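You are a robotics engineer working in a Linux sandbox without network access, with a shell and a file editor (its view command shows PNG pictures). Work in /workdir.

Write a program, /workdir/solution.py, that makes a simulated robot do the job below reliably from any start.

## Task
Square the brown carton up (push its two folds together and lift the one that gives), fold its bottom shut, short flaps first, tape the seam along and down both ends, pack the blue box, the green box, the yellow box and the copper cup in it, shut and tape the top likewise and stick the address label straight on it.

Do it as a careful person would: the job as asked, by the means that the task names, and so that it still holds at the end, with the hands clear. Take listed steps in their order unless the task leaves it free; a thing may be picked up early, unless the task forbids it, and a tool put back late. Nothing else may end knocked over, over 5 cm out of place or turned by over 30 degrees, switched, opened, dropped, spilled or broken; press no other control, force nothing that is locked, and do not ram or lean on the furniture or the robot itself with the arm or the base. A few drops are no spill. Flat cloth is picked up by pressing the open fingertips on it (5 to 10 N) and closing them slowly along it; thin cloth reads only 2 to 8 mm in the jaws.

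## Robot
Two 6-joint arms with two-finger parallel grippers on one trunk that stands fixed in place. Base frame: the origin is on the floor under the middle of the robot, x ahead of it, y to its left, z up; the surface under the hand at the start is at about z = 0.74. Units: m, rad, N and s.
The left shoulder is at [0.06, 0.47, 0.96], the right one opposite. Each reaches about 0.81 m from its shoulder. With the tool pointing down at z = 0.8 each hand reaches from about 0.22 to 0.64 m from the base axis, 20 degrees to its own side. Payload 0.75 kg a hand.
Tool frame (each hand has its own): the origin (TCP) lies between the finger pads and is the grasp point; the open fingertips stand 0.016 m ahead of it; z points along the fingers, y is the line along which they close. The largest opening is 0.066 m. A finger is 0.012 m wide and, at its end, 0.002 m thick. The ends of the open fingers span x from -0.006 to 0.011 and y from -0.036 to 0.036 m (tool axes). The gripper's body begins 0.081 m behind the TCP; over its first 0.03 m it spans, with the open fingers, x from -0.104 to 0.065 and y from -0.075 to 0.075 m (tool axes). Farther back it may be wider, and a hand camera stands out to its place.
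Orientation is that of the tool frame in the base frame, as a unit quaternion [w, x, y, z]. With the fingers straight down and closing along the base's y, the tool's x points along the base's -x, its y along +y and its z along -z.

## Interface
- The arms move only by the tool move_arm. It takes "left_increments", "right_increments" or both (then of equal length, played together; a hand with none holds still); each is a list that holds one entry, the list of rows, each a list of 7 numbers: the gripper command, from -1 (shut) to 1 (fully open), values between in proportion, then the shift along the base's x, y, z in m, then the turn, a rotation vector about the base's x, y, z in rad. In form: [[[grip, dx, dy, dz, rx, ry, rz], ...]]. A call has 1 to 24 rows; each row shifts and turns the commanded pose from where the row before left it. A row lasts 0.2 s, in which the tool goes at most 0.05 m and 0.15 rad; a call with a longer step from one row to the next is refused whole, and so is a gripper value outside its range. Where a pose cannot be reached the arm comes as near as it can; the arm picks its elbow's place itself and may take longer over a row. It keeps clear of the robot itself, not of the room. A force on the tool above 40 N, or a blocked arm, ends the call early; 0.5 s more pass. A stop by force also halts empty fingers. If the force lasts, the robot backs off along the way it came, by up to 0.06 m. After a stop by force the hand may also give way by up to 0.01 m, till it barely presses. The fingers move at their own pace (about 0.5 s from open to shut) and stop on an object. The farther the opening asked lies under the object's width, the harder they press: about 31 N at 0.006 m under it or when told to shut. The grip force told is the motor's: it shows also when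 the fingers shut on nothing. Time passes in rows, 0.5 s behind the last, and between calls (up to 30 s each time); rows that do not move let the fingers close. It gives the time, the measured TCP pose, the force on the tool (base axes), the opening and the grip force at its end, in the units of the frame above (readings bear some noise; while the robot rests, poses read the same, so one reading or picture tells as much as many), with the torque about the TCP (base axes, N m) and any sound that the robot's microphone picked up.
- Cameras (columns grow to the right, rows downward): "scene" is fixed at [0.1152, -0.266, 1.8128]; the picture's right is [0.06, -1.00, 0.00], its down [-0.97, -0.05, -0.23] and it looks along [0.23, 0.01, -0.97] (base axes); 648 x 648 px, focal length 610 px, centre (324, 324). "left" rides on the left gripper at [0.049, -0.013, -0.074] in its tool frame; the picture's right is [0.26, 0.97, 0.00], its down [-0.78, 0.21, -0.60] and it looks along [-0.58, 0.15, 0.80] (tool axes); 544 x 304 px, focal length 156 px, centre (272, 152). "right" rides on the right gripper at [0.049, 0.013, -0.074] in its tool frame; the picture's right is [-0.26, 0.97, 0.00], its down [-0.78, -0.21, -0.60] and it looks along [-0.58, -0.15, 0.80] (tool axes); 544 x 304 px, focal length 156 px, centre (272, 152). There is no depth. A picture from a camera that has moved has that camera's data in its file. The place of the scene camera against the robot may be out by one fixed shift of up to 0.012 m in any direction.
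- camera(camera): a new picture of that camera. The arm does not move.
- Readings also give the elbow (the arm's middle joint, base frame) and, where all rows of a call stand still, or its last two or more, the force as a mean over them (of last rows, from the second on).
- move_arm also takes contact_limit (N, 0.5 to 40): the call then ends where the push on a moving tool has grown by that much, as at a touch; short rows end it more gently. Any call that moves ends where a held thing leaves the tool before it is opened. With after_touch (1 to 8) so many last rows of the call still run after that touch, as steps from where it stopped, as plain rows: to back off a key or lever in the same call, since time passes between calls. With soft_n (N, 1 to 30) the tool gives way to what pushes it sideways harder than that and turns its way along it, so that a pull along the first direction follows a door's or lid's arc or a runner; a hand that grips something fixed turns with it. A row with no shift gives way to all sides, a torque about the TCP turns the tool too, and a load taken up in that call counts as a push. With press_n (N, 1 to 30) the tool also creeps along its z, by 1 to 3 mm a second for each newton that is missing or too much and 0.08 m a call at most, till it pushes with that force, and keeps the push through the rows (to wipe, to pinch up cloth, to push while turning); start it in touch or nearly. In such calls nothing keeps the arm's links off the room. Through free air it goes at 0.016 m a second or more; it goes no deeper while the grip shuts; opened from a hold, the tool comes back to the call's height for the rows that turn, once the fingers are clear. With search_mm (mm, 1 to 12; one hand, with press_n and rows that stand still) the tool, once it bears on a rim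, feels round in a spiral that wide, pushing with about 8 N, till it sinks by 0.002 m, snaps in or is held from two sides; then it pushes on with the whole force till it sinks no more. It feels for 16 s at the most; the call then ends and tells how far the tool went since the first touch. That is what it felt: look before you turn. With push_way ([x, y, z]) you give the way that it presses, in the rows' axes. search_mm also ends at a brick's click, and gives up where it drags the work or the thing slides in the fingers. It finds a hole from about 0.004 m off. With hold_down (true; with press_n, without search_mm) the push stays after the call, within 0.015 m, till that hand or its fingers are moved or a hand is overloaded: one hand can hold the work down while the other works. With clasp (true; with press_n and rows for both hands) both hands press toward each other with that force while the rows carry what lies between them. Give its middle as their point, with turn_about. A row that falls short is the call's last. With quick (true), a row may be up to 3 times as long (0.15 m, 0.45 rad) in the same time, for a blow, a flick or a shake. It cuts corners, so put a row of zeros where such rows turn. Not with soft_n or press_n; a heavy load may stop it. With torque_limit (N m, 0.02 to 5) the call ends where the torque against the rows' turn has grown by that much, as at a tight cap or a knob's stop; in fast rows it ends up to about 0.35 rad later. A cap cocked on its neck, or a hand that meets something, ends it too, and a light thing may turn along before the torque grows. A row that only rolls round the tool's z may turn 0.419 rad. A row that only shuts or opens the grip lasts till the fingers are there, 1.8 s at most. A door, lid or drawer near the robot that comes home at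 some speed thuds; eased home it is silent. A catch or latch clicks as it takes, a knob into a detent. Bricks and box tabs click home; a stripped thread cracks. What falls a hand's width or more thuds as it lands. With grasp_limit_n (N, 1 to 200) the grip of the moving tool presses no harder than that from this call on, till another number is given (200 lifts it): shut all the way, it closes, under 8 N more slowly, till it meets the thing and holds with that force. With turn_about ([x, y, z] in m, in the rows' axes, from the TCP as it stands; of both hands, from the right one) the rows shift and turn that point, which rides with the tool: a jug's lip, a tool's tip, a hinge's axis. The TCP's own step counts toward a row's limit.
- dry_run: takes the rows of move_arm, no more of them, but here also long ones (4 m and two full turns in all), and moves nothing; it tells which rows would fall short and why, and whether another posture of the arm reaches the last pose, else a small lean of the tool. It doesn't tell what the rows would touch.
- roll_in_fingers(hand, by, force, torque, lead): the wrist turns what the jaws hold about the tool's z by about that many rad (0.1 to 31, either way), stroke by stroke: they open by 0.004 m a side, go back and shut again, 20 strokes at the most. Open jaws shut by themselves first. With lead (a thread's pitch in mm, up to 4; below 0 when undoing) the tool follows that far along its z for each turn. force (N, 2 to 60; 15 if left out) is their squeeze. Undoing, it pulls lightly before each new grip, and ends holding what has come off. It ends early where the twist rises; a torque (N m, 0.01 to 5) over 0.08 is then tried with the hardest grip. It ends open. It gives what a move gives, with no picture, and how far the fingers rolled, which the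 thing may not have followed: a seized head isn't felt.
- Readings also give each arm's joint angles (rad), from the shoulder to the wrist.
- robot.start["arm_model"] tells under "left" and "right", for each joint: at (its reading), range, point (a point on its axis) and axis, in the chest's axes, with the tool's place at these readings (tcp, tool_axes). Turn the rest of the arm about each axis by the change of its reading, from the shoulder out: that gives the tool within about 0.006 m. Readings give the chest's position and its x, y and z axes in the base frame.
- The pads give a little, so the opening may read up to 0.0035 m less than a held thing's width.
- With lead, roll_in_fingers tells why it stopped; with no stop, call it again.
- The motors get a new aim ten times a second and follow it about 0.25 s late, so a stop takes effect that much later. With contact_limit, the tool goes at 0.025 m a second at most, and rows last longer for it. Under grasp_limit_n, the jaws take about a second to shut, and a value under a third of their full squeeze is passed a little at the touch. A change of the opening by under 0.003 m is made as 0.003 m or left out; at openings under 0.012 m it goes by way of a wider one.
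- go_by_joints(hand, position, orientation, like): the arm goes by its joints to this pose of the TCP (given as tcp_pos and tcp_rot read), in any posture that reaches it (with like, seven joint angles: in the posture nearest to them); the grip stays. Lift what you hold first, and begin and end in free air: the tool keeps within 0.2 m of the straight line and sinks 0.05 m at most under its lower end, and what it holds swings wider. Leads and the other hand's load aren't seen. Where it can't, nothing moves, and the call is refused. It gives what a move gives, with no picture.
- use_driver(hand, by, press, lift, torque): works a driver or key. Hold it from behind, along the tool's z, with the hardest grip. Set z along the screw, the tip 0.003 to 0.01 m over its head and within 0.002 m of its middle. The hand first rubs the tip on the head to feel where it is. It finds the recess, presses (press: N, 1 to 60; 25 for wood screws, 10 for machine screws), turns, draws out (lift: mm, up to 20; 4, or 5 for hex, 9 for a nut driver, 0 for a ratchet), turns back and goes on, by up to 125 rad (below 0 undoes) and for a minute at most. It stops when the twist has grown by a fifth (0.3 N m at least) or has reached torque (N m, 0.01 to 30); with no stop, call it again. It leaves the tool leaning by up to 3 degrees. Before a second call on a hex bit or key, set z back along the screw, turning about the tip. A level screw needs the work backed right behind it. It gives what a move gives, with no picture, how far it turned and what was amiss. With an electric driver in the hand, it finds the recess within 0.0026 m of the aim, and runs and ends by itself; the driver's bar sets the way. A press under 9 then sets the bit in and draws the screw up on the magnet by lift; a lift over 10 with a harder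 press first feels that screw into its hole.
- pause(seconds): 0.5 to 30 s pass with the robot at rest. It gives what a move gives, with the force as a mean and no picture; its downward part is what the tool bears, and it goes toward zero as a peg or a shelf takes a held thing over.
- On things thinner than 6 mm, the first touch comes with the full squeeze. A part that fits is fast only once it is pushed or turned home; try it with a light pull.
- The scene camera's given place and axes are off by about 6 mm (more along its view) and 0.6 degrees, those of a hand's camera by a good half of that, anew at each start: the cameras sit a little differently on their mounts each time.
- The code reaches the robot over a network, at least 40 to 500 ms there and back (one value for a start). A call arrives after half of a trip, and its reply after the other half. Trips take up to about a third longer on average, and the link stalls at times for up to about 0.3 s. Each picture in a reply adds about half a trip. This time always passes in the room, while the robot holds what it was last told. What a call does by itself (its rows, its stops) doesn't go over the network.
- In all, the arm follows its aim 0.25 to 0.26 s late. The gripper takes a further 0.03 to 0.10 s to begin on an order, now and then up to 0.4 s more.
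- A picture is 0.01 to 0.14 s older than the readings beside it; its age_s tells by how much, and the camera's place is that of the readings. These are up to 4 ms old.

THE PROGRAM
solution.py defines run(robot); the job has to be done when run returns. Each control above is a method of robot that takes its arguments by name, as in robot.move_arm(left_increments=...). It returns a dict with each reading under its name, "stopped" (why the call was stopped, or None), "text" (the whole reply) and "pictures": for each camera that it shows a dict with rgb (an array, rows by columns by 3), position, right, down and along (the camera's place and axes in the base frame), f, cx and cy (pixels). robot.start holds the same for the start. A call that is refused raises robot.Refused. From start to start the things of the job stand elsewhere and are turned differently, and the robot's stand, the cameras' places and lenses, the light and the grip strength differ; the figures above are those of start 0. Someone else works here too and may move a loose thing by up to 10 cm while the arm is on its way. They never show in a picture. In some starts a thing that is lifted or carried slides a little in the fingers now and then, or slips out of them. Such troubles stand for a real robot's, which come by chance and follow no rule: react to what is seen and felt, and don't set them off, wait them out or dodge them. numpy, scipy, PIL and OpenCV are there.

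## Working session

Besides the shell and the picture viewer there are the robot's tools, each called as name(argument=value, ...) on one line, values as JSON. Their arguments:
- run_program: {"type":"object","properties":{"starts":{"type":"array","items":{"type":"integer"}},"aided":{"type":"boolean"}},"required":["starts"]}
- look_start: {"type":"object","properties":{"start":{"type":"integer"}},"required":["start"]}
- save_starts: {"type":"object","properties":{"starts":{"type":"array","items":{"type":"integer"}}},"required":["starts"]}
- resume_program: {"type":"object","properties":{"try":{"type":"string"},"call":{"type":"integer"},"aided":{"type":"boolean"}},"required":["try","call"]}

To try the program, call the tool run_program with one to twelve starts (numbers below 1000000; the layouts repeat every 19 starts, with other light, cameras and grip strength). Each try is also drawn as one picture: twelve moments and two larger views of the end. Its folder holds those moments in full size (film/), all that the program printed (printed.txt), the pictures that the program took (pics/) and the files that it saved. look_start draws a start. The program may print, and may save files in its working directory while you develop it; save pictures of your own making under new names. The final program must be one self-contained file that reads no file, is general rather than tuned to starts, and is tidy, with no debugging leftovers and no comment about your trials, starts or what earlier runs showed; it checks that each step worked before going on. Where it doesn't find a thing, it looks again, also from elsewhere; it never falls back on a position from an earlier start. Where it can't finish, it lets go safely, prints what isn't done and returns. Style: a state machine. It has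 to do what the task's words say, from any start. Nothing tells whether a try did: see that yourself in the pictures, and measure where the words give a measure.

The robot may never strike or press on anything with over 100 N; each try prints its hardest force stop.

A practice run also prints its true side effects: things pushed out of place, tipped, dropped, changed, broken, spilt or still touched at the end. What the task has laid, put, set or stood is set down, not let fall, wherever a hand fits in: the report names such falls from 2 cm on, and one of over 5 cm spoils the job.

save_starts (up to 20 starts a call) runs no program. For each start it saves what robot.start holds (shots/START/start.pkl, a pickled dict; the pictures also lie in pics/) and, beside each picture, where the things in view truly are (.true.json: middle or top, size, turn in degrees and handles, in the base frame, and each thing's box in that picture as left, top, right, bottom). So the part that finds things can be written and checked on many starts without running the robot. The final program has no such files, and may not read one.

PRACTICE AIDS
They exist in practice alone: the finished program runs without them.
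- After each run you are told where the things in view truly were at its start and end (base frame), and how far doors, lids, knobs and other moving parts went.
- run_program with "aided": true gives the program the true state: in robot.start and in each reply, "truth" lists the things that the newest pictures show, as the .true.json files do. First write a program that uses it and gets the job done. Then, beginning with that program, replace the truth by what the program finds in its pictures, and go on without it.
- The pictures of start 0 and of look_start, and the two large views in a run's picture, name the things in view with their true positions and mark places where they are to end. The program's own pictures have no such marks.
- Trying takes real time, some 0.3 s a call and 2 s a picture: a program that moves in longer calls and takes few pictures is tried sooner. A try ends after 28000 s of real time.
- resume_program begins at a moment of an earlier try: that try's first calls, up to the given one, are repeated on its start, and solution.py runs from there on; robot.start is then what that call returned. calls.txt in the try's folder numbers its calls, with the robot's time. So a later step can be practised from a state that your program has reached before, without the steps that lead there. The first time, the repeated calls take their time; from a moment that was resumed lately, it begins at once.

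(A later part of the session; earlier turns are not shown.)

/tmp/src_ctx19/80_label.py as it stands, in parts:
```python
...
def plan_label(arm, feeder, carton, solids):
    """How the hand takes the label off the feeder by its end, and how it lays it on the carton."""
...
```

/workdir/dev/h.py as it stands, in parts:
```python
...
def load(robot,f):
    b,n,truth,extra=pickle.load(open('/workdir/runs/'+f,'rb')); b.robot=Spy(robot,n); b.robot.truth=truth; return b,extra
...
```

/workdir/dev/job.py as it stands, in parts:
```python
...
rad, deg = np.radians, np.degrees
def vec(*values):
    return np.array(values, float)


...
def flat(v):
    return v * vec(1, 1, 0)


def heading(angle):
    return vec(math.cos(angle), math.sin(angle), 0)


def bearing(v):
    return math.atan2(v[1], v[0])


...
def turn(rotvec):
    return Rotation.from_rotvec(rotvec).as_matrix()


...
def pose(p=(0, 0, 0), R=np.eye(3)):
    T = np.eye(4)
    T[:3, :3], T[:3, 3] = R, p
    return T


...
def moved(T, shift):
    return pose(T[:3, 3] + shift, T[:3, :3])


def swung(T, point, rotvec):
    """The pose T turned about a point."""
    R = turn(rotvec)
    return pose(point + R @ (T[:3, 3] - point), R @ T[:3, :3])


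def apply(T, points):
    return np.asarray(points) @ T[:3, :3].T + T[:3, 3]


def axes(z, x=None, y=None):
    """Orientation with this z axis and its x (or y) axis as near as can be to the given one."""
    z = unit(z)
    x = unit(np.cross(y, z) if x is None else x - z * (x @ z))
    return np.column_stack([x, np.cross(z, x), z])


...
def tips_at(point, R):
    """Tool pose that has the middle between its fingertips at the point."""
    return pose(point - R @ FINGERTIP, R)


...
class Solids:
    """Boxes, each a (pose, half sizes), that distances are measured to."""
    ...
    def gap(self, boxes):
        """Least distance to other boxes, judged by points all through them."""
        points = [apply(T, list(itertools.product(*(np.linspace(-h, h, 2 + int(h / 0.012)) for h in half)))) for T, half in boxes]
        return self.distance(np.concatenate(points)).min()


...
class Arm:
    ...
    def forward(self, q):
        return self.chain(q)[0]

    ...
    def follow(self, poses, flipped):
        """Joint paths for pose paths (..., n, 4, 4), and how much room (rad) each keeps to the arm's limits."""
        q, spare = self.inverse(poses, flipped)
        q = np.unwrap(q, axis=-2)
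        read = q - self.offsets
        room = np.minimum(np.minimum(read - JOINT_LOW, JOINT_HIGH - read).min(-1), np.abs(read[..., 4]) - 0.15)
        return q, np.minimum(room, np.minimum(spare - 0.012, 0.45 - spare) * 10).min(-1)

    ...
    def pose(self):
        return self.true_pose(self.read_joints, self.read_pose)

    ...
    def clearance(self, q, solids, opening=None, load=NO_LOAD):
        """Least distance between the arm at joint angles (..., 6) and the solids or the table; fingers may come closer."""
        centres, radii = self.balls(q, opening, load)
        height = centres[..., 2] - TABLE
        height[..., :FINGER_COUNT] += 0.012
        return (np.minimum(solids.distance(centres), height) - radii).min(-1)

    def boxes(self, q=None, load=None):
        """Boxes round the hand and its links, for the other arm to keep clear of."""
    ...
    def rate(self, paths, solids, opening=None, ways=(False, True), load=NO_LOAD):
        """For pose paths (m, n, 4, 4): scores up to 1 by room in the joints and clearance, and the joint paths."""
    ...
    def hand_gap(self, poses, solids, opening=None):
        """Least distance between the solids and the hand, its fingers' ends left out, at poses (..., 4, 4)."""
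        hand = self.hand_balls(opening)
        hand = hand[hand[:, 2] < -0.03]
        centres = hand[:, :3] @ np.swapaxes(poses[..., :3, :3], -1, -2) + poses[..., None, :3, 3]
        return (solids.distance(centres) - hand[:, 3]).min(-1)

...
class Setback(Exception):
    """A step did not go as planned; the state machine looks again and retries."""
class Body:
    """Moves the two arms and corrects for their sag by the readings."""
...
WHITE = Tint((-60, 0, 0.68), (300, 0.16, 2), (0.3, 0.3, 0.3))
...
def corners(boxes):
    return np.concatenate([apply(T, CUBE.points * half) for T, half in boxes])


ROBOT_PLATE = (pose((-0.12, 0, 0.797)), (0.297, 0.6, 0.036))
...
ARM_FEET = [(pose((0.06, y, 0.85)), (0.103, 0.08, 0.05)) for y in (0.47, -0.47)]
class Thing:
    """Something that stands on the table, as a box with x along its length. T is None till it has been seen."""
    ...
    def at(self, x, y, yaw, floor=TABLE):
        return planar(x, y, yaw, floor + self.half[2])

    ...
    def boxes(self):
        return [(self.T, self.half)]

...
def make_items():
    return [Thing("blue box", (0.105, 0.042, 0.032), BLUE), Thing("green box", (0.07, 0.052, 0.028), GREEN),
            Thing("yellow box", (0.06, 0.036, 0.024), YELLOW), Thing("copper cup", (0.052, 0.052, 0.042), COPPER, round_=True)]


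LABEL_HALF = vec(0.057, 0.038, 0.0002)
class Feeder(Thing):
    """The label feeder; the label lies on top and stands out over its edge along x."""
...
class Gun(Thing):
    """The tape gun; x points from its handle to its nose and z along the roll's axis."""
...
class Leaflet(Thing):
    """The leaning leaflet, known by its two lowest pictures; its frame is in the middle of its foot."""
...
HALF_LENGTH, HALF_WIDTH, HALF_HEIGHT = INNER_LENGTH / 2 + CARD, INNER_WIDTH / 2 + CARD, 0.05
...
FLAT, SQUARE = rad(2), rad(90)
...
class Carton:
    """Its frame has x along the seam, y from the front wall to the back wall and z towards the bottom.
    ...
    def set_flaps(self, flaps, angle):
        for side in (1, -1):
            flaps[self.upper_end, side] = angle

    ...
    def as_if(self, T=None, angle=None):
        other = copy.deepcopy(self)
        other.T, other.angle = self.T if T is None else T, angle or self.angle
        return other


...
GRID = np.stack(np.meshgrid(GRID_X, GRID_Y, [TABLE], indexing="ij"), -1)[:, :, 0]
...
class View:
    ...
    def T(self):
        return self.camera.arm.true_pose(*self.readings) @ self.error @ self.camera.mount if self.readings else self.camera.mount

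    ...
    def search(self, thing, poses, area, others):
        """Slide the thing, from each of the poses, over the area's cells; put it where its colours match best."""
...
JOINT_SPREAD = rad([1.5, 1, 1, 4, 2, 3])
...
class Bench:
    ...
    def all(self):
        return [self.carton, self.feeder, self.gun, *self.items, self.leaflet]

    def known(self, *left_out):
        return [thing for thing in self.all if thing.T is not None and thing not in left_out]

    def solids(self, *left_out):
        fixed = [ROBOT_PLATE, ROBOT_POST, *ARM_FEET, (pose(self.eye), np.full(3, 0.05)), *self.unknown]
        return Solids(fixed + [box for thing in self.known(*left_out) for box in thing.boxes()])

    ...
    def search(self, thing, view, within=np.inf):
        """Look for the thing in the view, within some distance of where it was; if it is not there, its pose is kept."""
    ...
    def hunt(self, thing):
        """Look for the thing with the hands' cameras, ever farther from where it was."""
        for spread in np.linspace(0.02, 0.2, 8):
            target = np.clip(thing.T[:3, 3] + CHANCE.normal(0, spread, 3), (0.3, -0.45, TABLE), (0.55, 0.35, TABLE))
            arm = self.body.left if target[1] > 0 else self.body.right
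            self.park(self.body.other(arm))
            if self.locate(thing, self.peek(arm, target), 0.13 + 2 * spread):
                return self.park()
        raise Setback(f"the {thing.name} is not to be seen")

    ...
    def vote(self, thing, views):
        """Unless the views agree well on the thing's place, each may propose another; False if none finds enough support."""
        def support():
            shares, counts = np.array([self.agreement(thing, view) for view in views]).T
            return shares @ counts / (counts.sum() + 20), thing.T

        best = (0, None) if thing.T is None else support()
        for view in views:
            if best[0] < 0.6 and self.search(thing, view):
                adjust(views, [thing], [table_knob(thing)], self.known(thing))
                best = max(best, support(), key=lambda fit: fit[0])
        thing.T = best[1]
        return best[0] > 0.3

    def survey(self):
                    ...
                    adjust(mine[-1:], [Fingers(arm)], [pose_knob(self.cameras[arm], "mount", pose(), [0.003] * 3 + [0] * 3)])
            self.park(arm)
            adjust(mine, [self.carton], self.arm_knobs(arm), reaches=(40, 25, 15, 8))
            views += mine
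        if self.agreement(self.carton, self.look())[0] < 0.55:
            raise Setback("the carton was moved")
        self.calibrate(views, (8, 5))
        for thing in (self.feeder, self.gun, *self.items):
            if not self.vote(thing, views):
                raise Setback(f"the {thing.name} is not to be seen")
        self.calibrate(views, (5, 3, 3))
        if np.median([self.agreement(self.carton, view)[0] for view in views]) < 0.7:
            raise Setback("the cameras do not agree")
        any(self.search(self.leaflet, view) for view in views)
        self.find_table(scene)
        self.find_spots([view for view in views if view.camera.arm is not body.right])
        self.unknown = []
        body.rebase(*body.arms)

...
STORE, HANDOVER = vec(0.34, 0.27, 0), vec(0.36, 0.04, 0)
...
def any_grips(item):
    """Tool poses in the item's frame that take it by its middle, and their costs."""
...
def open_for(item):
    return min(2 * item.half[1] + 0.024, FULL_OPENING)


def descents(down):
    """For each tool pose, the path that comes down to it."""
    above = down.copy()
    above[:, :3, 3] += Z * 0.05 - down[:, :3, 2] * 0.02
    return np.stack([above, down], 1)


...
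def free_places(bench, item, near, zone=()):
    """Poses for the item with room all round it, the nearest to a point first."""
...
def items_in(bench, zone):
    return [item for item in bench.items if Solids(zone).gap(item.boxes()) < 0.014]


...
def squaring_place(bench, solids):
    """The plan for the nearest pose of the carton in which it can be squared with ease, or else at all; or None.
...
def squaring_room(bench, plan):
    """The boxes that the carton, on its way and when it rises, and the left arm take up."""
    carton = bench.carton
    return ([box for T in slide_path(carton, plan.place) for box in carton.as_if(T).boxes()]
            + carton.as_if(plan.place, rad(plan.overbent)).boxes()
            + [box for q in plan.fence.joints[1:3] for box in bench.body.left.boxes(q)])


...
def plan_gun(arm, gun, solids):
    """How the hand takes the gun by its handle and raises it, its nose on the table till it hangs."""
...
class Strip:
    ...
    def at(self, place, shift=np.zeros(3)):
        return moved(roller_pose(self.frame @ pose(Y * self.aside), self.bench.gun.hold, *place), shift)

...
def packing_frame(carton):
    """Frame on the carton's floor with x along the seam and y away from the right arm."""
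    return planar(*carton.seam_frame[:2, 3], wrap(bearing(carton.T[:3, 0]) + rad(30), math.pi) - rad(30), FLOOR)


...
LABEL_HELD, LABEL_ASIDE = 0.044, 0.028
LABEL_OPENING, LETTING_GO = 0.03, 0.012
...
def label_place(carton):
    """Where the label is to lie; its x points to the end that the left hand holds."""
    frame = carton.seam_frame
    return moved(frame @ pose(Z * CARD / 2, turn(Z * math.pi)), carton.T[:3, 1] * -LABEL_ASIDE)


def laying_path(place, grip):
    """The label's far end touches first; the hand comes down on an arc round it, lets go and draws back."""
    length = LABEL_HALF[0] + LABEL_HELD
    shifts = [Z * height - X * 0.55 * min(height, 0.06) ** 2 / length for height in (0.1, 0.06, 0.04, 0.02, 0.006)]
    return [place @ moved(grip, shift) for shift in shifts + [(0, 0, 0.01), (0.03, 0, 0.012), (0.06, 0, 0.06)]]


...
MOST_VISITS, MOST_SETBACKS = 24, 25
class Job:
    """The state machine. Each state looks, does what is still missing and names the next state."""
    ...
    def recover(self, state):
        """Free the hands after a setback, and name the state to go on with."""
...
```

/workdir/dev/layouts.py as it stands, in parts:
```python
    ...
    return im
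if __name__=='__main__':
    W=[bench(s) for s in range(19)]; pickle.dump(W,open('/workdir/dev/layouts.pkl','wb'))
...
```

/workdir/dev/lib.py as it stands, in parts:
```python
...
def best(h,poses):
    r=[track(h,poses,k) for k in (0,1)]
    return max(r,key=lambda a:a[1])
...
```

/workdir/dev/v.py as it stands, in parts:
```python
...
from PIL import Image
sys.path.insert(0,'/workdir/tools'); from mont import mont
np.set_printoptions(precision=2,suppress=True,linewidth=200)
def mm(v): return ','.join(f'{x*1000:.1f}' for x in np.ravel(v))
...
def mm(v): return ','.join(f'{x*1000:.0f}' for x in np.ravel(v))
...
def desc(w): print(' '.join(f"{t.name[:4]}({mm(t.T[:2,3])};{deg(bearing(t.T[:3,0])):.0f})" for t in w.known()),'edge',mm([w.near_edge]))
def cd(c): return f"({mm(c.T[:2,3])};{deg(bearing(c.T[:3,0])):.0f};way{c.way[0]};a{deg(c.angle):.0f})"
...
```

```bash
cd /workdir; cat > /tmp/e.py <<'E'
import sys; sys.path.insert(0,'/workdir/tools'); from sub import *
sub('50','''each may propose another; False if none finds enough support."""''','''each may propose another."""''',
'''best = (0, None) if''','''best = (-1, None) if''','''best[0] < 0.6 and self.search''','''best[0] < 0.33 and self.search''',
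'''        return best[0] > 0.3
''','''        if thing.T is None:
            raise Setback(f"the {thing.name} is not to be seen")
''',
'''            if not self.vote(thing, views):
                raise Setback(f"the {thing.name} is not to be seen")
''','''            self.vote(thing, views)
''',
'''        any(self.search(self.leaflet, view) for view in views)
''','''        for view in views:
            if self.search(self.leaflet, view):
                break
''','0.13 + 2 * spread','0.13 + 4 * spread')
E
python3 /tmp/e.py; python3 tools/build.py; cat src/62_flaps.py src/80_label.py | grep -n "^def \|carton\.\(set_\|T =\|long\|short\)"; cat > /tmp/a.py <<'E'
from v import *
L=pickle.load(open('/workdir/dev/layouts.pkl','rb')); print(type(L),type(L[0]))
for i in range(19):
    b=L[i]; print(i,end=' '); desc(getattr(b,'bench',b))
E
tools/py /tmp/a.py; for s in 115 117 122; do grep "seen C\|  > \|^[0-9]* [a-z_]*$" runs/168_start$s/log.txt | sed 's/ s[0-9,-]* l.*//; s/^ *[0-9]* seen //; s/^  > [0-9]* //; s/^[0-9]* //' | uniq | tr '\n' '|' | sed 's/square|//g; s/pack|//g' | cut -c1-1100; echo; done
```

```text
14:def plan_short_flaps(body, carton, solids):
23:def fold_short_flaps(bench, plan):
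34:    bench.carton.set_flaps(bench.carton.short, SQUARE)
37:def far_tip_at(frame, point, R, opening):
42:def long_stroke(side, along, angles):
48:def plan_long_flaps(body, carton, solids):
63:def fold_long_flaps(bench, plan):
83:    carton.set_flaps(carton.long, rad(30))
96:def label_place(carton):
102:def laying_path(place, grip):
109:def plan_label(arm, feeder, carton, solids):
127:def plan_dab(arm, point, solids, opening):
136:def dab(body, arm, choice, **options):
141:def take_label(bench, taking):
151:def watch_label(bench, grip):
164:def lay_label(bench, laying):
185:def press_label(bench):
<class 'list'> <class 'job.Bench'>
0 cart(371,-263;-80) labe(551,76;176) tape(397,-602;6) gree(287,-33;15) yell(393,-22;109) blue(393,156;113) copp(239,62;165) leaf(576,-394;0) edge 184
1 cart(391,-144;-94) labe(556,211;-167) tape(556,-510;-5) gree(357,30;-36) yell(370,273;140) blue(536,44;167) copp(389,160;-117) leaf(684,-102;0) edge 232
2 cart(420,-125;-90) labe(546,185;-180) tape(449,-511;2) gree(354,36;-15) yell(414,164;-107) blue(539,47;-13) copp(351,262;-135) leaf(682,-200;0) edge 224
3 cart(371,-148;-79) labe(529,221;-167) tape(416,-510;20) gree(275,30;141) yell(396,179;-1) blue(496,51;-140) copp(271,133;-138) leaf(600,-158;0) edge 184
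4 cart(329,-165;-85) labe(587,163;-159) tape(412,-482;-5) gree(438,57;76) yell(325,272;68) blue(546,-85;-82) copp(283,28;-85) leaf(632,-166;0) edge 176
5 cart(388,-102;-83) labe(541,199;-146) tape(364,-450;5) gree(367,70;172) yell(415,248;-93) blue(302,337;-96) copp(297,196;-71) leaf(584,-130;0) edge 188
6 cart(404,-76;-85) labe(426,305;177) tape(375,-423;1) gree(279,96;-139) yell(394,172;152) blue(508,161;-2) copp(222,193;-90) leaf(629,-93;0) edge 200
7 cart(378,-188;-98) labe(435,39;-146) tape(452,-546;-20) gree(524,226;71) yell(277,112;-110) blue(615,-47;-94) copp(335,193;165) leaf(680,-254;0) edge 228
8 cart(370,-125;-90) labe(496,185;-180) tape(430,-480;0) gree(344,50;-70) yell(251,37;107) blue(530,50;-163) copp(315,197;-57) leaf(616,-174;0) edge 184
9 cart(333,-102;-105) labe(566,186;169) tape(369,-511;7) gree(287,105;-121) yell(427,227;97) blue(419,99;110) copp(311,212;-137) leaf(526,-198;0) edge 184
10 cart(370,-125;-90) labe(496,185;-180) tape(430,-470;0) gree(258,43;-105) yell(422,41;67) blue(520,35;-175) copp(274,194;-23) leaf(612,-210;0) edge 176
11 cart(329,-91;-60) labe(468,234;162) tape(491,-496;12) gree(312,284;156) yell(325,145;127) blue(467,103;11) copp(240,160;-77) leaf(657,-150;0) edge 208
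12 cart(324,-210;-83) labe(464,151;-166) tape(396,-566;25) gree(276,-26;15) yell(541,-6;-147) blue(406,-32;-15) copp(266,70;-95) leaf(624,-182;0) edge 184
13 cart(427,-154;-124) labe(514,197;-168) tape(456,-478;15) gree(244,-55;152) yell(297,113;99) blue(489,68;-162) copp(374,88;60) leaf(656,-210;0) edge 200
14 cart(335,-159;-84) labe(567,164;169) tape(436,-514;-5) gree(403,60;-164) yell(307,78;20) blue(512,9;-86) copp(438,188;-155) leaf(628,-366;0) edge 240
15 cart(340,-86;-80) labe(504,239;-180) tape(410,-470;0) gree(366,306;-122) yell(420,118;38) blue(519,67;-102) copp(288,179;-69) leaf(628,-114;0) edge 200
16 cart(536,-236;-99) labe(608,118;180) tape(488,-678;15) gree(387,153;134) yell(431,-36;-155) blue(597,-31;-68) copp(341,11;-29) leaf(700,-354;0) edge 280
17 cart(371,-166;-119) labe(557,139;177) tape(460,-510;0) gree(267,164;-38) yell(430,132;121) blue(534,-36;88) copp(444,46;-86) leaf(582,-167;0) edge 192
18 cart(410,-181;-74) labe(489,157;161) tape(500,-500;0) gree(275,10;-62) yell(267,239;38) blue(433,34;6) copp(285,116;110) leaf(628,-118;0) edge 196
survey|C(396,-143) y-94 r90 a2/2|take left green box|C(396,-143) y-94 r90 a2/2|raise_walls|C(403,-133) y-94 r90 a93/93|fold_short|C(403,-133) y-94 r90 a93/93|pinch_and_lead left|fold_short|C(375,-102) y-76 r0 a90/90|fold_long|C(377,-101) y-75 r0 a88/88|pinch_and_lead right|fold_long|C(359,-201) y-41 r0 a89/89|fetch_gun|tape|return_gun|check_tape|C(360,-204) y-39 r0 a87/88|fold_long|C(360,-204) y-39 r0 a87/88|fetch_gun|tape|return_gun|check_tape|C(364,-206) y-38 r0 a87/88|C(364,-206) y-38 r0 a87/88|take left copper cup|C(364,-206) y-38 r0 a87/88|clasp_and_lead|C(447,-198) y-54 r-90 a87/88|pinch_and_lead right|C(417,-223) y-7 r180 a87/88|take left blue box|C(417,-223) y-7 r180 a87/88|take right blue box|C(417,-223)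 y-7 r180 a87/88|take left green box|C(417,-223) y-7 r180 a87/88|take right green box|C(417,-223) y-7 r180 a87/88|take left yellow box|C(417,-223) y-7 r180 a87/88|take left yellow box|C(417,-223) y-7 r180 a87/88|take right yellow box|C(417,-223) y-7 r180 a87/88|take left copper cup|C(417,-223) y-7 r180 a87/88|take right copper cup|C(417,-223) y-7 r180 a87/92|fold_short|C(417,

survey|C(375,-151) y-79 r90 a2/2|take left blue box|C(375,-150) y-79 r90 a2/2|take left green box|C(375,-151) y-79 r90 a2/2|slide right carton|C(368,-130) y-79 r90 a2/2|raise_walls|C(371,-117) y-79 r90 a93/93|fold_short|C(370,-118) y-79 r90 a93/93|pinch_and_lead right|fold_short|C(381,-105) y-68 r0 a89/88|fold_long|C(379,-106) y-68 r0 a88/87|pinch_and_lead right|fold_long|C(358,-203) y-42 r0 a90/89|fetch_gun|tape|return_gun|check_tape|C(356,-204) y-40 r0 a89/89|C(356,-204) y-40 r0 a89/89|take left copper cup|C(356,-204) y-40 r0 a89/89|clasp_and_lead|C(388,-193) y-46 r-90 a89/89|pinch_and_lead right|C(399,-200) y-5 r180 a89/89|take left blue box|C(399,-200) y-5 r180 a89/89|take right blue box|C(399,-199) y-6 r180 a89/89|take left green box|C(399,-199) y-6 r180 a89/89|take right green box|C(399,-199) y-6 r180 a89/89|take left yellow box|C(399,-199) y-6 r180 a89/89|take right yellow box|C(399,-199) y-6 r180 a89/89|take left copper cup|C(399,-199) y-6 r180 a89/89|take right copper cup|C(399,-199) y-6 r180 a89/89|take right copper cup|C(399,-199) y-6 r180 a89/91|fold_short|C(399,-199) y-6

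survey|C(366,-128) y-91 r90 a2/178|take left green box|C(365,-128) y-91 r90 a2/178|take left blue box|C(366,-128) y-91 r90 a2/178|take left yellow box|C(365,-128) y-91 r90 a2/178|raise_walls|C(373,-121) y-90 r90 a94/87|fold_short|C(373,-121) y-90 r90 a94/87|pinch_and_lead left|fold_short|C(369,-103) y-83 r0 a90/90|fold_long|C(371,-103) y-81 r0 a88/92|pinch_and_lead right|fold_long|C(355,-203) y-42 r0 a88/93|fetch_gun|tape|return_gun|check_tape|C(373,-216) y-35 r0 a87/92|C(373,-216) y-35 r0 a87/92|clasp_and_lead|C(392,-223) y-47 r-90 a87/92|pinch_and_lead right|C(373,-247) y4 r180 a87/92|take left blue box|C(373,-247) y4 r180 a87/92|take right blue box|C(373,-247) y4 r180 a87/88|take left green box|C(373,-247) y4 r180 a87/88|take right green box|C(373,-247) y4 r180 a87/88|take left yellow box|C(373,-247) y4 r180 a87/88|take right yellow box|C(373,-247) y4 r180 a87/88|take left copper cup|C(373,-247) y4 r180 a87/[]|take left copper cup|C(373,-247) y4 r180 a87/88|take right copper cup|C(373,-247) y5 r180 a87/92|fold_short|C(373,-247) y5 r180 a87/92|pinch_and_lead right|fold_short|C(360,
```

```bash
cd /workdir; cat > dev/mock.py <<'E'
"""The state machine without robot: every move works, with some noise. Finds dead ends of the planning."""
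import os; os.environ['OMP_NUM_THREADS']=os.environ['OPENBLAS_NUM_THREADS']='1'
from v import *
import job as J, copy, traceback
L=pickle.load(open('/workdir/dev/layouts.pkl','rb'))
LEFT={2:.43,5:.40,6:.42,7:.335,12:.335,14:.335,0:.335,16:.335,17:.335}
R=None; LOG=[]
def jitter(t,s,a): t.T=moved(swung(t.T,t.T[:3,3],Z*rad(a)*R.normal()),flat(R.normal(0,s,3)))
def nop(*a,**k): return True
for n in 'go move press clasp play grip shift reach travel back_off call'.split(): setattr(Body,n,nop)
Body.rebase=staticmethod(nop)
for n in 'park confirm look_closely glance refresh fit_flaps refine'.split(): setattr(Bench,n,nop)
for n in 'check_hold set_swing seam_is_taped take_label lay_label press_label let_go'.split(): setattr(J,n,nop)
J.tab_length=lambda *a:1
class Strip:
    def __init__(s,b): s.b=b
    up_the_wall=along_the_top=down_the_wall=nop
    def cut(s): c=s.b.carton; c.T=moved(swung(c.T,c.T[:3,3],Z*rad(3)),vec(.006,-.005,0)); jitter(c,.006,2); LOG.append('tape')
J.Strip=Strip
def take_gun(b):
    if plan_gun(b.body.right,b.gun,b.solids(b.gun)) is None: raise Setback('gun out of reach')
    b.gun.home=b.gun.T
J.take_gun=take_gun; J.lay_gun=nop
def raise_walls(b,plan):
    c=b.carton; c.T=moved(c.T,c.T[:3,:3]@vec(-.012,0,0)); jitter(c,.005,1); c.angle=rad(R.normal(92,2)); LOG.append('raise%d'%plan.overbent)
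J.raise_walls=raise_walls
def lead(b,arm,choice,goal):
    c=b.carton; up=c.way!=c.as_if(goal).way; c.T=goal; jitter(c,.008 if up else .004,3 if up else 2); LOG.append('pinch'+arm.side[0]+cd(c))
    if up: c.angle=rad(R.normal(90,1.5))
J.pinch_and_lead=lead
def clasp(b,plan,path): c=b.carton; c.T=path[-1]; jitter(c,.008,2); LOG.append('roll'+cd(c))
J.clasp_and_lead=clasp
def short(b,plan): b.carton.set_flaps(b.carton.short,SQUARE); jitter(b.carton,.002,1); LOG.append('short')
def long(b,plan): b.carton.set_flaps(b.carton.long,SQUARE); jitter(b.carton,.002,1); LOG.append('long')
J.fold_short_flaps,J.fold_long_flaps=short,long
J.is_packed=lambda b,v,i:(np.abs(apply(np.linalg.inv(packing_frame(b.carton)),i.T[:3,3])[:2])<(HALF_LENGTH,HALF_WIDTH)).all()
_d,_s,_r=J.deliver,J.slide,J.swing_round
def deliver(b,arm,ch):
    i=arm.held[0]; _d(b,arm,ch); i.T=i.at(*i.T[:2,3],bearing(i.T[:3,0])); jitter(i,.002,2); LOG.append(f'{arm.side[0]}{i.name[0].upper()}({mm(i.T[:2,3])})')
def slide(b,arm,t,goal,*a):
    r=_s(b,arm,t,goal,*a)
    if r: jitter(t,.003,1.5); LOG.append(f'slide{t.name[0].upper()}({mm(t.T[:2,3])};{deg(bearing(t.T[:3,0])):.0f})')
    return r
def swing(b,spin):
    r=_r(b,spin)
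    if r: jitter(b.carton,.004,2); LOG.append('swing'+cd(b.carton))
    return r
J.deliver,J.slide,J.swing_round=deliver,slide,swing
def disturb(b):
    t=R.choice([*b.items,b.gun,b.carton] if R.random()<.3 else b.items or [b.gun]); T=t.T
    for _ in range(20):
        t.T=moved(T,heading(R.uniform(0,7))*R.uniform(.03,.1)); p=corners(t.boxes())
        if b.solids(t).gap(t.boxes())>.015 and t.T[0,3]>b.near_edge+(.1 if t in(b.gun,b.carton) else .04) and t.T[1,3]<b.left_edge-.04 and t.T[0,3]<max(T[0,3],.56):
            LOG.append(f'MOVED{t.name[0].upper()}({mm(t.T[:2,3])})'); return
    t.T=T
def fresh(seed):
    global R; R=np.random.default_rng(seed); LOG.clear(); src=copy.deepcopy(L[seed%19])
    j=Job.__new__(Job); j.trued=j.steps_done=0; j.body=src.body; b=j.bench=src
    for a in j.body.arms: a.width=.003; a.held=None; a.route_failed=False; a.offsets=R.normal(0,1,6)*JOINT_SPREAD*.7; a.aim=a.forward(a.home); a.read_joints=a.home
    G=pose(flat(R.normal(0,.008,3)))@swung(np.eye(4),vec(.2,-.1,0),Z*rad(R.normal(0,1.2)))
    new=[Carton(angle=FLAT),Feeder(),Gun(),Leaflet(),*make_items()]; old={t.name:t for t in src.known()}
    for t in new: t.T=G@old[t.name].T
    b.carton,b.feeder,b.gun,b.leaflet,*b.items=new; b.label=Thing('label',2*LABEL_HALF,WHITE); b.unknown=[]
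    b.near_edge+=G[0,3]; b.left_edge=LEFT.get(seed%19,.38)
    s=GRID[::6,::6].reshape(-1,3); x,y=s[:,:2].T; b.spots=s[(x>b.near_edge+.06)&(x<.56)&(y>-.16)&(y<min(b.left_edge-.055,.36))]
    return j
def one(seed,p=0.0,j=None,state='square'):
    j=j or fresh(seed); b=j.bench; t0=time.time(); fails=[]; visits=Counter()
    while state!='done':
        visits[state,j.steps_done]+=1
        if visits[state,j.steps_done]>MOST_VISITS or len(fails)>4: break
        if state in('square','fold_short','pack') and R.random()<p: disturb(b)
        keep=copy.deepcopy(j)
        try: state=getattr(j,state)()
        except Setback as e:
            fails.append(f'{state}{j.steps_done}: {e}'); LOG.append('!')
            if len(fails)==1: pickle.dump((keep,state),open(f'/tmp/mock_{seed}.pkl','wb'))
            state=j.recover(state)
        except Exception: fails.append(traceback.format_exc()[-400:]); break
    if state!='done': pickle.dump((j,state),open(f'/tmp/mockend_{seed}.pkl','wb'))
    open(f'/tmp/mock_{seed}.txt','w').write(' '.join(LOG)+'\n'+'\n'.join(fails)+'\n')
    return f"{seed}/{seed%19} {'ok' if state=='done' else 'FAIL '+state} n{len(LOG)} {time.time()-t0:.0f}s {' | '.join(dict.fromkeys(fails))}"
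def go(seed): r=one(seed,float(sys.argv[3])); print(r,flush=True)
if __name__=='__main__':
    from multiprocessing import Pool
    Pool(2).map(go,range(int(sys.argv[1]),int(sys.argv[2])),1)
E
timeout 570 tools/py dev/mock.py 0 19 0; cat /tmp/mock_0.txt
```

```text
1/1 ok n17 56s 
0/0 ok n19 82s 
2/2 ok n19 80s 
3/3 ok n21 140s 
4/4 ok n22 107s 
5/5 FAIL square n8 207s square0: there is no way to move the copper cup
6/6 ok n26 215s label4: the carton cannot be brought to a place to work at
lY(341,280) lG(437,280) slideC(354,-209;-83) raise135 pinchl(350,-128;-66;way0;a91) short pinchr(361,-225;-39;way0;a91) long tape roll(366,-227;-42;way-90;a91) pinchr(365,-238;14;way180;a91) lB(344,-37) lG(340,-35) lY(341,-31) pinchr(361,-156;-43;way180;a91) short pinchr(356,-237;-54;way180;a91) long tape
```

```bash
cd /workdir; cp dev/job.py /tmp/job_a.py; nohup tools/py dev/mock.py 7 38 0 > /tmp/mock_a.out 2>&1 & cd /workdir; cat /tmp/mock_5.txt /tmp/mock_6.txt | cut -c1-900; cat > /tmp/a.py <<'E'
from v import *
j,s=pickle.load(open('/tmp/mock_5.pkl','rb')); b=j.bench; desc(b)
plan = squaring_place(b, b.solids(b.carton, *b.items)); print(mm(plan.place[:2,3]),plan.overbent)
room=squaring_room(b,plan); print([i.name for i in items_in(b,room)])
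cup=b.items[3]; solids, (grips, costs) = b.solids(cup), any_grips(cup)
for arm in b.body.arms:
    print(arm.side,[np.round(arm.rate(descents(cup.T @ grips), solids, open_for(cup), (w,))[0].max(),2) for w in (False,True)])
print([mm(T[:2,3]) for T in itertools.islice(free_places(b,cup,STORE,room),0,40,4)])
E
tools/py /tmp/a.py; sed -n 125,230p src/20_arm.py | grep -n "def rate" -A32
```

```text
lC(267,109) lG(267,231) lC(362,86) ! ! ! ! !
square0: there is no way to move the copper cup
square0: there is no way to move the copper cup
square0: there is no way to move the copper cup
square0: there is no way to move the copper cup
square0: there is no way to move the copper cup
lY(268,281) lB(557,275) lG(366,111) swing(399,-63;-77;way90;a2) swing(408,-61;-80;way90;a2) slideC(445,-59;-81) swing(447,-64;-78;way90;a2) lG(316,179) raise135 pinchr(426,-95;-84;way0;a92) short pinchr(362,-184;-44;way0;a90) long tape roll(383,-168;-43;way-90;a90) pinchr(394,-136;-27;way180;a90) pinchr(402,-198;1;way180;a89) lB(336,-37) lG(339,-39) lY(340,-36) lC(342,-32) pinchr(362,-159;-43;way180;a89) short long tape !
label4: the carton cannot be brought to a place to work at
cart(380,-96;-85) labe(544,199;-148) tape(344,-443;3) blue(310,346;-98) gree(267,231;150) yell(420,253;-95) copp(362,86;-1) leaf(575,-131;-2) edge 184
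340,-50 135
['copper cup']
left [np.float64(1.0), np.float64(1.0)]
right [np.float64(1.0), np.float64(0.99)]
[]
53:    def rate(self, paths, solids, opening=None, ways=(False, True), load=NO_LOAD):
54-        """For pose paths (m, n, 4, 4): scores up to 1 by room in the joints and clearance, and the joint paths."""
55-        scores, joints = np.full(len(paths), -np.inf), np.zeros(paths.shape[:2] + (6,))
56-        turned = np.arccos(np.clip(((paths[:, 1:, :3, :3] * paths[:, :-1, :3, :3]).sum((2, 3)) - 1) / 2, -1, 1))
57-        for flipped in ways:
58-            q, room = self.follow(paths, flipped)
59-            smooth = (np.abs(np.diff(q, axis=1)).max(2) - turned).max(1, initial=0) < 0.6
60-            able = np.flatnonzero((room > 0.08) & smooth)
61-            gap = self.clearance(q[able], solids, opening, load).min(1)
62-            score = np.where(gap > 0.004, np.minimum(np.minimum(room[able] / 0.3, gap / 0.018), 1), -np.inf)
63-            better = score > scores[able]
64-            scores[able[better]], joints[able[better]] = score[better], q[able[better]]
65-        return scores, joints
66-
67-    def choose(self, paths, costs, solids, opening=None, ways=(False, True), load=NO_LOAD):
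68-        """The path with the best score less cost; None if none will do."""
69-        if not len(paths):
70-            return None
71-        paths = np.array(paths)
72-        scores, joints = self.rate(paths, solids, opening, ways, load)
73-        i = np.argmax(scores - costs)
74-        return Choice((scores - costs)[i], i, paths[i], joints[i]) if np.isfinite((scores - costs)[i]) else None
75-
76-    def hand_gap(self, poses, solids, opening=None):
77-        """Least distance between the solids and the hand, its fingers' ends left out, at poses (..., 4, 4)."""
78-        hand = self.hand_balls(opening)
79-        hand = hand[hand[:, 2] < -0.03]
80-        centres = hand[:, :3] @ np.swapaxes(poses[..., :3, :3], -1, -2) + poses[..., None, :3, 3]
81-        return (solids.distance(centres) - hand[:, 3]).min(-1)
82-
83-    def route(self, goal, solids):
84-        """Joint waypoints from here to the goal that keep clear of the solids, or None."""
85-        start = self.joints
```

```bash
cd /workdir; cat src/80_label.py | sed -n 1,112p; cat > /tmp/a.py <<'E'
from v import *
j,s=pickle.load(open('/tmp/mock_6.pkl','rb')); b=j.bench; desc(b)
print([c and round(c.score,2) for c in plan_label(b.body.left,b.feeder,b.carton,b.solids(b.carton))])
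E
tools/py /tmp/a.py
```

```text
# ---------------------------------------------------------------- labelling

# The fingertips hold the label this far from its middle; it goes on the top this far from the seam, towards the front.
LABEL_HELD, LABEL_ASIDE = 0.044, 0.028
LABEL_OPENING, LETTING_GO = 0.03, 0.012
LABEL_DROOP = rad(14)


def label_place(carton):
    """Where the label is to lie; its x points to the end that the left hand holds."""
    frame = carton.seam_frame
    return moved(frame @ pose(Z * CARD / 2, turn(Z * math.pi)), carton.T[:3, 1] * -LABEL_ASIDE)


def laying_path(place, grip):
    """The label's far end touches first; the hand comes down on an arc round it, lets go and draws back."""
    length = LABEL_HALF[0] + LABEL_HELD
    shifts = [Z * height - X * 0.55 * min(height, 0.06) ** 2 / length for height in (0.1, 0.06, 0.04, 0.02, 0.006)]
    return [place @ moved(grip, shift) for shift in shifts + [(0, 0, 0.01), (0.03, 0, 0.012), (0.06, 0, 0.06)]]


def plan_label(arm, feeder, carton, solids):
    """How the hand takes the label off the feeder by its end, and how it lays it on the carton."""
    grips, costs, solids = [], [], Solids(box for box in solids.boxes if box[1] is not LABEL_HALF)
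    for tilt, skew, flip in itertools.product(rad([26, 33, 40]), rad([0, 15, -15, 30, -30]), (1, -1)):
        grips.append(tips_at(X * LABEL_HELD, turn(-Y * tilt) @ turn(Z * skew) @ axes(-X, y=flip * Z)))
        costs.append(tilt - rad(26) + 0.5 * abs(skew))
    shifts = (0.04, 0, 0.04), (0.035, 0, 0), (0, 0, 0), (0.02, 0, 0.03), (0.04, 0, 0.14)
    taking = np.array([[feeder.label @ moved(grip, shift) for shift in shifts] for grip in grips])
    laying = np.array([laying_path(label_place(carton), grip) for grip in grips])
    costs = np.where(arm.hand_gap(laying, Solids(carton.boxes()), 0).min(1) > 0.002, costs, np.inf)
    plans = []
    for way in (False, True):
        scores = np.minimum(*(arm.rate(paths, solids, LABEL_OPENING, (way,))[0] for paths in (taking, laying))) - costs
        i = np.argmax(scores)
        plans.append([arm.choose(paths[i:i + 1], costs[i], solids, LABEL_OPENING, (way,)) for paths in (taking, laying)])
    return max(plans, key=least_score)


def plan_dab(arm, point, solids, opening):
    """How the fingertips come down on a point, side by side across the label."""
    paths, costs = [], []
    for way, tilt in itertools.product((0, math.pi), rad([0, 12, -12, 24, -24])):
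        paths.append([point @ tips_at(Z * height, leaning(heading(way), tilt)) for height in (0.025, 0.006)])
        costs.append(abs(tilt))
    return arm.choose(paths, np.array(costs), solids, opening, ways=(False,))


def dab(body, arm, choice, **options):
    body.go({arm: choice.poses[1]}, pace=0.01, fix=2, within=0.002)
    body.press(arm, -Z, 8, wait=8, **options)


def take_label(bench, taking):
    body, arm = bench.body, bench.body.left
    body.reach(arm, taking, LABEL_OPENING, bench.solids())
    for T in taking.poses[1:3]:
        body.go({arm: T}, pace=0.008, fix=3)
    body.grip(arm, 0)
    body.go({arm: list(taking.poses[3:])}, pace=0.008)
    arm.load = np.array([(0, 0, 0.06, 0.04)])


def watch_label(bench, grip):
    """The grip as the scene camera shows it: the label hangs from the fingers, and is thought of as bent level."""
    arm, label = bench.body.left, bench.label
    level = arm.pose @ np.linalg.inv(grip)
    label.T = swung(level, arm.tip, level[:3, 1] * -(math.acos(abs(grip[2, 1])) + LABEL_DROOP))
    view = bench.look()
    adjust([view], [label], [pose_knob(label, "T", pose(arm.tip, level[:3, :3]), (0.003, 0.004, 0.001, 0.02, 0.1, 0.15))])
    if view.agreement(label, [])[0] < 0.3:
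        raise Setback("the label is not seen in the hand")
    normal = label.T[:3, 2]
    return np.linalg.inv(swung(label.T, arm.tip, unit(np.cross(normal, Z)) * math.acos(normal[2]))) @ arm.pose


def lay_label(bench, laying):
    """The left hand lays the label down, and the right holds it there while the left lets go."""
    body, place = bench.body, label_place(bench.carton)
    left, right = body.arms
    body.travel(left, laying.joints[0], bench.solids(), gently=True)
    body.go({left: laying.poses[0]}, fix=2)
    path = laying_path(place, watch_label(bench, np.linalg.inv(place) @ moved(laying.poses[5], Z * -0.01)))
    left.load = NO_LOAD
    for T in path[:5]:
        body.go({left: T}, pace=0.006, fix=2)
    holding = plan_dab(right, place @ pose(X * -0.04), bench.solids(bench.carton) + left.boxes(), 0)
    if holding:
        body.reach(right, holding, 0, bench.solids())
        dab(body, right, holding, hold_down=True)
    left.opening = LETTING_GO
    body.go({left: [path[5], path[5], path[5], path[6]]}, pace=0.004)
    body.go({left: path[7]}, pace=0.01, fix=1, within=0.005)
    if holding:
        body.go({right: holding.poses[0]}, fix=1, within=0.005)


def press_label(bench):
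    """Dab the label down all over; wiping would drag the carton along."""
    body, arm, carton = bench.body, bench.body.right, bench.carton
    on_carton = np.linalg.inv(carton.T) @ bench.label.T
    for i, (opening, along) in enumerate(itertools.product((0.016, 0.054), np.linspace(-0.047, 0.047, 6))):
        if i % 3 == 2:
            bench.glance()
        choice = plan_dab(arm, carton.T @ on_carton @ pose(X * along), bench.solids(carton), opening)
        if choice is None:
            raise Setback("the label is out of reach")
        if np.abs(choice.joints[0] - arm.joints).max() > 0.5 or arm.opening != opening:
            body.reach(arm, choice, opening, bench.solids())
        body.go({arm: choice.poses[0]})
        dab(body, arm, choice)
        body.go({arm: choice.poses[0]})
cart(372,-164;-39) labe(408,314;179) tape(377,-415;3) leaf(622,-79;2) edge 191
[None, np.float64(1.0)]
```

```bash
cd /workdir; cat > /tmp/a.py <<'E'
from v import *
j,s=pickle.load(open('/tmp/mock_6.pkl','rb')); b=j.bench; arm=b.body.left
shifts = (0.04, 0, 0.04), (0.035, 0, 0), (0, 0, 0), (0.02, 0, 0.03), (0.04, 0, 0.14)
for x in (.408,.424):
  b.feeder.T[0,3]=x; solids=Solids(box for box in b.solids(b.carton).boxes if box[1] is not LABEL_HALF)
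  for tilt in (26,33,40,47,54):
    o=[]
    for skew in (-45,-30,-15,0,15,30,45):
        best=(-9,)
        for flip in (1,-1):
            grip=tips_at(X * LABEL_HELD, turn(-Y * rad(tilt)) @ turn(Z * rad(skew)) @ axes(-X, y=flip * Z))
            P=np.array([b.feeder.label @ moved(grip, s) for s in shifts]); Lp=np.array(laying_path(label_place(b.carton), grip))
            for w in (False,True):
                q,room=arm.follow(P,w); gap=arm.clearance(q,solids,LABEL_OPENING).min()
                lay=arm.rate(Lp[None],solids,LABEL_OPENING,(w,))[0][0] if arm.hand_gap(Lp,Solids(b.carton.boxes()),0).min()>.002 else -1
                best=max(best,(min(room/.3,gap/.018,max(lay,-1)),room,gap*1e3,max(lay,-1)))
        o.append('r%.2f g%.0f l%.1f'%best[1:])
    print(x,tilt,' | '.join(o))
E
tools/py /tmp/a.py; cat /tmp/mock_a.out
```

```text
0.408 26 r-0.42 g-20 l-1.0 | r-0.69 g-41 l-1.0 | r-0.47 g-16 l-1.0 | r0.02 g-12 l1.0 | r0.44 g-9 l1.0 | r0.66 g-9 l-1.0 | r0.57 g-3 l-1.0
0.408 33 r-0.38 g-12 l-1.0 | r-0.62 g-24 l-1.0 | r-0.40 g-7 l-1.0 | r0.07 g-12 l1.0 | r0.45 g-7 l1.0 | r0.67 g-10 l-1.0 | r0.60 g0 l-1.0
0.408 40 r-0.29 g-0 l1.0 | r-0.49 g-4 l0.3 | r-0.28 g-6 l-1.0 | r0.10 g-6 l1.0 | r0.49 g-5 l0.6 | r0.69 g-8 l-1.0 | r0.62 g0 l-1.0
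0.408 47 r-0.16 g6 l1.0 | r-0.31 g5 l0.5 | r-0.15 g3 l-1.0 | r0.20 g3 l1.0 | r0.52 g3 l-1.0 | r0.71 g4 l-1.0 | r0.63 g3 l-1.0
0.408 54 r-0.01 g7 l1.0 | r-0.13 g8 l0.8 | r-0.04 g8 l0.8 | r0.29 g9 l0.4 | r0.55 g9 l-1.0 | r0.74 g8 l-1.0 | r0.62 g7 l-1.0
0.424 26 r-0.27 g-4 l-1.0 | r-0.55 g-35 l-1.0 | r-0.38 g-16 l-1.0 | r0.07 g4 l1.0 | r0.45 g5 l1.0 | r0.68 g4 l-1.0 | r0.58 g11 l-1.0
0.424 33 r-0.22 g4 l-1.0 | r-0.47 g-20 l-1.0 | r-0.31 g-5 l-1.0 | r0.13 g4 l1.0 | r0.47 g9 l1.0 | r0.69 g6 l-1.0 | r0.62 g11 l-1.0
0.424 40 r-0.13 g10 l1.0 | r-0.34 g2 l-1.0 | r-0.17 g10 l-1.0 | r0.23 g5 l1.0 | r0.50 g10 l0.7 | r0.71 g7 l-1.0 | r0.64 g10 l-1.0
0.424 47 r-0.00 g9 l1.0 | r-0.16 g9 l0.5 | r-0.03 g10 l-1.0 | r0.29 g11 l1.0 | r0.55 g10 l-1.0 | r0.74 g9 l-1.0 | r0.65 g9 l-1.0
0.424 54 r0.15 g7 l1.0 | r0.02 g8 l0.8 | r-0.06 g8 l0.8 | r0.26 g9 l0.4 | r0.57 g8 l-1.0 | r0.77 g8 l-1.0 | r0.64 g7 l-1.0
```

```bash
cd /workdir; cat > /tmp/a.py <<'E'
from v import *
j,s=pickle.load(open('/tmp/mock_6.pkl','rb')); b=j.bench; arm=b.body.left
shifts = (0.04, 0, 0.04), (0.035, 0, 0), (0.024, 0, 0.04), (0.024, 0, 0),(0, 0, 0), (0.02, 0, 0.03), (0.04, 0, 0.14)
b.feeder.T[0,3]=.416
for tilt in (26,33,40):
    grip=tips_at(X * LABEL_HELD, turn(-Y * rad(tilt)) @ turn(Z * rad(15)) @ axes(-X, y=Z))
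    for flip in (1,-1):
        grip=tips_at(X * LABEL_HELD, turn(-Y * rad(tilt)) @ turn(Z * rad(15)) @ axes(-X, y=flip*Z))
        P=np.array([b.feeder.label @ moved(grip, s) for s in shifts])
        for w in (False,True):
            q,room=arm.follow(P,w)
            if room>.1: print(tilt,flip,w,'%.2f'%room,*[n+' '+mm(arm.clearance(q,Solids(bx),LABEL_OPENING)) for n,bx in (('plate',[ROBOT_PLATE]),('feet',ARM_FEET),('feeder',b.feeder.boxes()[:1]))])
E
tools/py /tmp/a.py; cat /tmp/mock_a.out; grep -n "def clearance" -B32 -A14 src/20_arm.py | sed -n '8,60p'
```

```text
26 1 False 0.47 plate 0,-6,8,5,24,9,94 feet 51,46,63,46,46,66,83 feeder 63,41,48,31,14,40,136
26 1 True 0.47 plate 0,-6,8,5,24,9,94 feet 51,46,63,46,46,66,83 feeder 63,41,48,31,14,40,136
26 -1 False 0.44 plate -0,1,14,12,25,16,95 feet -1,-2,11,8,32,12,85 feeder 62,40,48,30,14,40,136
26 -1 True 0.44 plate -0,1,14,12,25,16,95 feet -1,-2,11,8,32,12,85 feeder 62,40,48,30,14,40,136
33 1 False 0.48 plate 11,-7,21,4,28,15,108 feet 54,58,67,60,60,70,92 feeder 65,38,50,29,13,42,138
33 1 True 0.32 plate 11,-7,21,4,28,15,108 feet 54,58,67,60,60,70,92 feeder 65,38,50,29,13,42,138
33 -1 False 0.32 plate 11,1,21,12,36,19,109 feet 17,5,27,16,40,25,92 feeder 64,38,50,28,13,42,138
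33 -1 True 0.46 plate 11,1,21,12,36,19,109 feet 17,5,27,16,40,25,92 feeder 64,38,50,28,13,42,138
40 1 False 0.50 plate 24,-4,32,6,30,28,122 feet 61,63,73,72,72,75,103 feeder 66,36,52,26,11,44,140
40 1 True 0.13 plate 24,-4,32,6,30,28,122 feet 61,63,73,72,72,75,103 feeder 66,36,52,26,11,44,140
40 -1 False 0.12 plate 25,2,33,13,37,28,123 feet 36,15,45,26,50,41,100 feeder 65,36,52,26,11,44,140
40 -1 True 0.48 plate 25,2,33,13,37,28,123 feet 36,15,45,26,50,41,100 feeder 65,36,52,26,11,44,140
132-    def tip(self):
133-        return apply(self.pose, FINGERTIP)
134-
135-    def as_read(self, poses):
136-        """The poses to tell the robot so that the tool truly gets to these."""
137-        q, _ = self.inverse(poses, self.flipped)
138-        return self.reading(q - self.offsets) @ np.linalg.inv(self.forward(q)) @ poses
139-
140-    def hand_balls(self, opening=None):
141-        half = (self.opening if opening is None else opening) / 2
142-        finger = FINGER_BALLS + vec(0, half, 0, 0)
143-        camera = [(.052, .013 * self.sign, -.082, .013), (.032, .008 * self.sign, -.085, .006)]
144-        return np.vstack([finger, finger * vec(1, -1, 1, 1), BODY_BALLS, camera])
145-
146-    def balls(self, q, opening=None, load=NO_LOAD):
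147-        """Centres (..., n, 3) and radii (n) of the balls that make up hand, load and links; the fingers come first."""
148-        T, elbow = self.chain(q)
149-        hand = np.vstack([self.hand_balls(opening), load])
150-        centres = hand[:, :3] @ np.swapaxes(T[..., :3, :3], -1, -2) + T[..., None, :3, 3]
151-        wrist = T[..., :3, 3] - HAND_LENGTH * T[..., :3, 2]
152-        links = [wrist + (elbow - wrist) * part for part in np.linspace(0.1, 1, 7)]
153-        links += [elbow + (self.shoulder - elbow) * part for part in (0.25, 0.5)]
154-        radii = np.concatenate([hand[:, 3], np.linspace(0.036, 0.055, 7), [0.06, 0.06]])
155-        return np.concatenate([centres, np.stack(links, -2)], -2), radii
156-
157:    def clearance(self, q, solids, opening=None, load=NO_LOAD):
158-        """Least distance between the arm at joint angles (..., 6) and the solids or the table; fingers may come closer."""
159-        centres, radii = self.balls(q, opening, load)
160-        height = centres[..., 2] - TABLE
161-        height[..., :FINGER_COUNT] += 0.012
162-        return (np.minimum(solids.distance(centres), height) - radii).min(-1)
163-
164-    def boxes(self, q=None, load=None):
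165-        """Boxes round the hand and its links, for the other arm to keep clear of."""
166-        T, elbow = self.chain(self.joints if q is None else q)
167-        wrist = T[:3, 3] - HAND_LENGTH * T[:3, 2]
168-        half = self.opening / 2
169-        parts = [(pose((.003, 0, -.003)), (.013, half + .012, .019)), (pose((0, 0, -.048)), (.027, half + .027, .027)),
170-                 (pose((.005, 0, -.086)), (.026, .075, .014)), (pose((.045, .013 * self.sign, -.082)), (.02, .012, .012)),
171-                 (pose((-.07, 0, -.117)), (.045, .022, .022)), (pose((0, 0, -.16)), (.033, .033, .06))]
```

```bash
cd /workdir; cat > /tmp/e.py <<'E'
import sys; sys.path.insert(0,'/workdir/tools'); from sub import *
sub('80','''    grips, costs, solids = [], [], Solids(box for box in solids.boxes if box[1] is not LABEL_HALF)
    for tilt, skew, flip in itertools.product(rad([26, 33, 40]), rad([0, 15, -15, 30, -30]), (1, -1)):
        grips.append(tips_at(X * LABEL_HELD, turn(-Y * tilt) @ turn(Z * skew) @ axes(-X, y=flip * Z)))
        costs.append(tilt - rad(26) + 0.5 * abs(skew))
    shifts = (0.04, 0, 0.04), (0.035, 0, 0), (0, 0, 0), (0.02, 0, 0.03), (0.04, 0, 0.14)
    taking = np.array([[feeder.label @ moved(grip, shift) for shift in shifts] for grip in grips])
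    laying = np.array([laying_path(label_place(carton), grip) for grip in grips])
''','''    taking, laying, costs, solids = [], [], [], Solids(box for box in solids.boxes if box[1] is not LABEL_HALF)
    for tilt, skew, flip, back in itertools.product(rad([26, 33, 40]), rad([0, 15, -15, 30, -30]), (1, -1), (0.035, 0.02)):
        grip = tips_at(X * LABEL_HELD, turn(-Y * tilt) @ turn(Z * skew) @ axes(-X, y=flip * Z))
        shifts = (back, 0, 0.04), (back, 0, 0), (0, 0, 0), (0.02, 0, 0.03), (0.04, 0, 0.14)
        taking.append([feeder.label @ moved(grip, shift) for shift in shifts])
        laying.append(laying_path(label_place(carton), grip))
        costs.append(tilt - rad(26) + 0.5 * abs(skew) + 10 * (0.035 - back))
    taking, laying = np.array(taking), np.array(laying)
''')
E
python3 /tmp/e.py; sleep 420; cat /tmp/mock_a.out; ps aux --sort=-%cpu | head -5 | cut -c1-150
```

```text
8/8 ok n21 194s 
9/9 ok n23 125s 
7/7 ok n23 327s 
10/10 ok n20 78s 
11/11 ok n22 128s 
USER       PID %CPU %MEM    VSZ   RSS TTY      STAT START   TIME COMMAND
root         1  0.4  0.3  68328 15652 ?        S<Ll 04:29   4:01 /process_api --firecracker-init --addr 0.0.0.0:2024 --max-ws-buffer-size 32768 --bloc
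```

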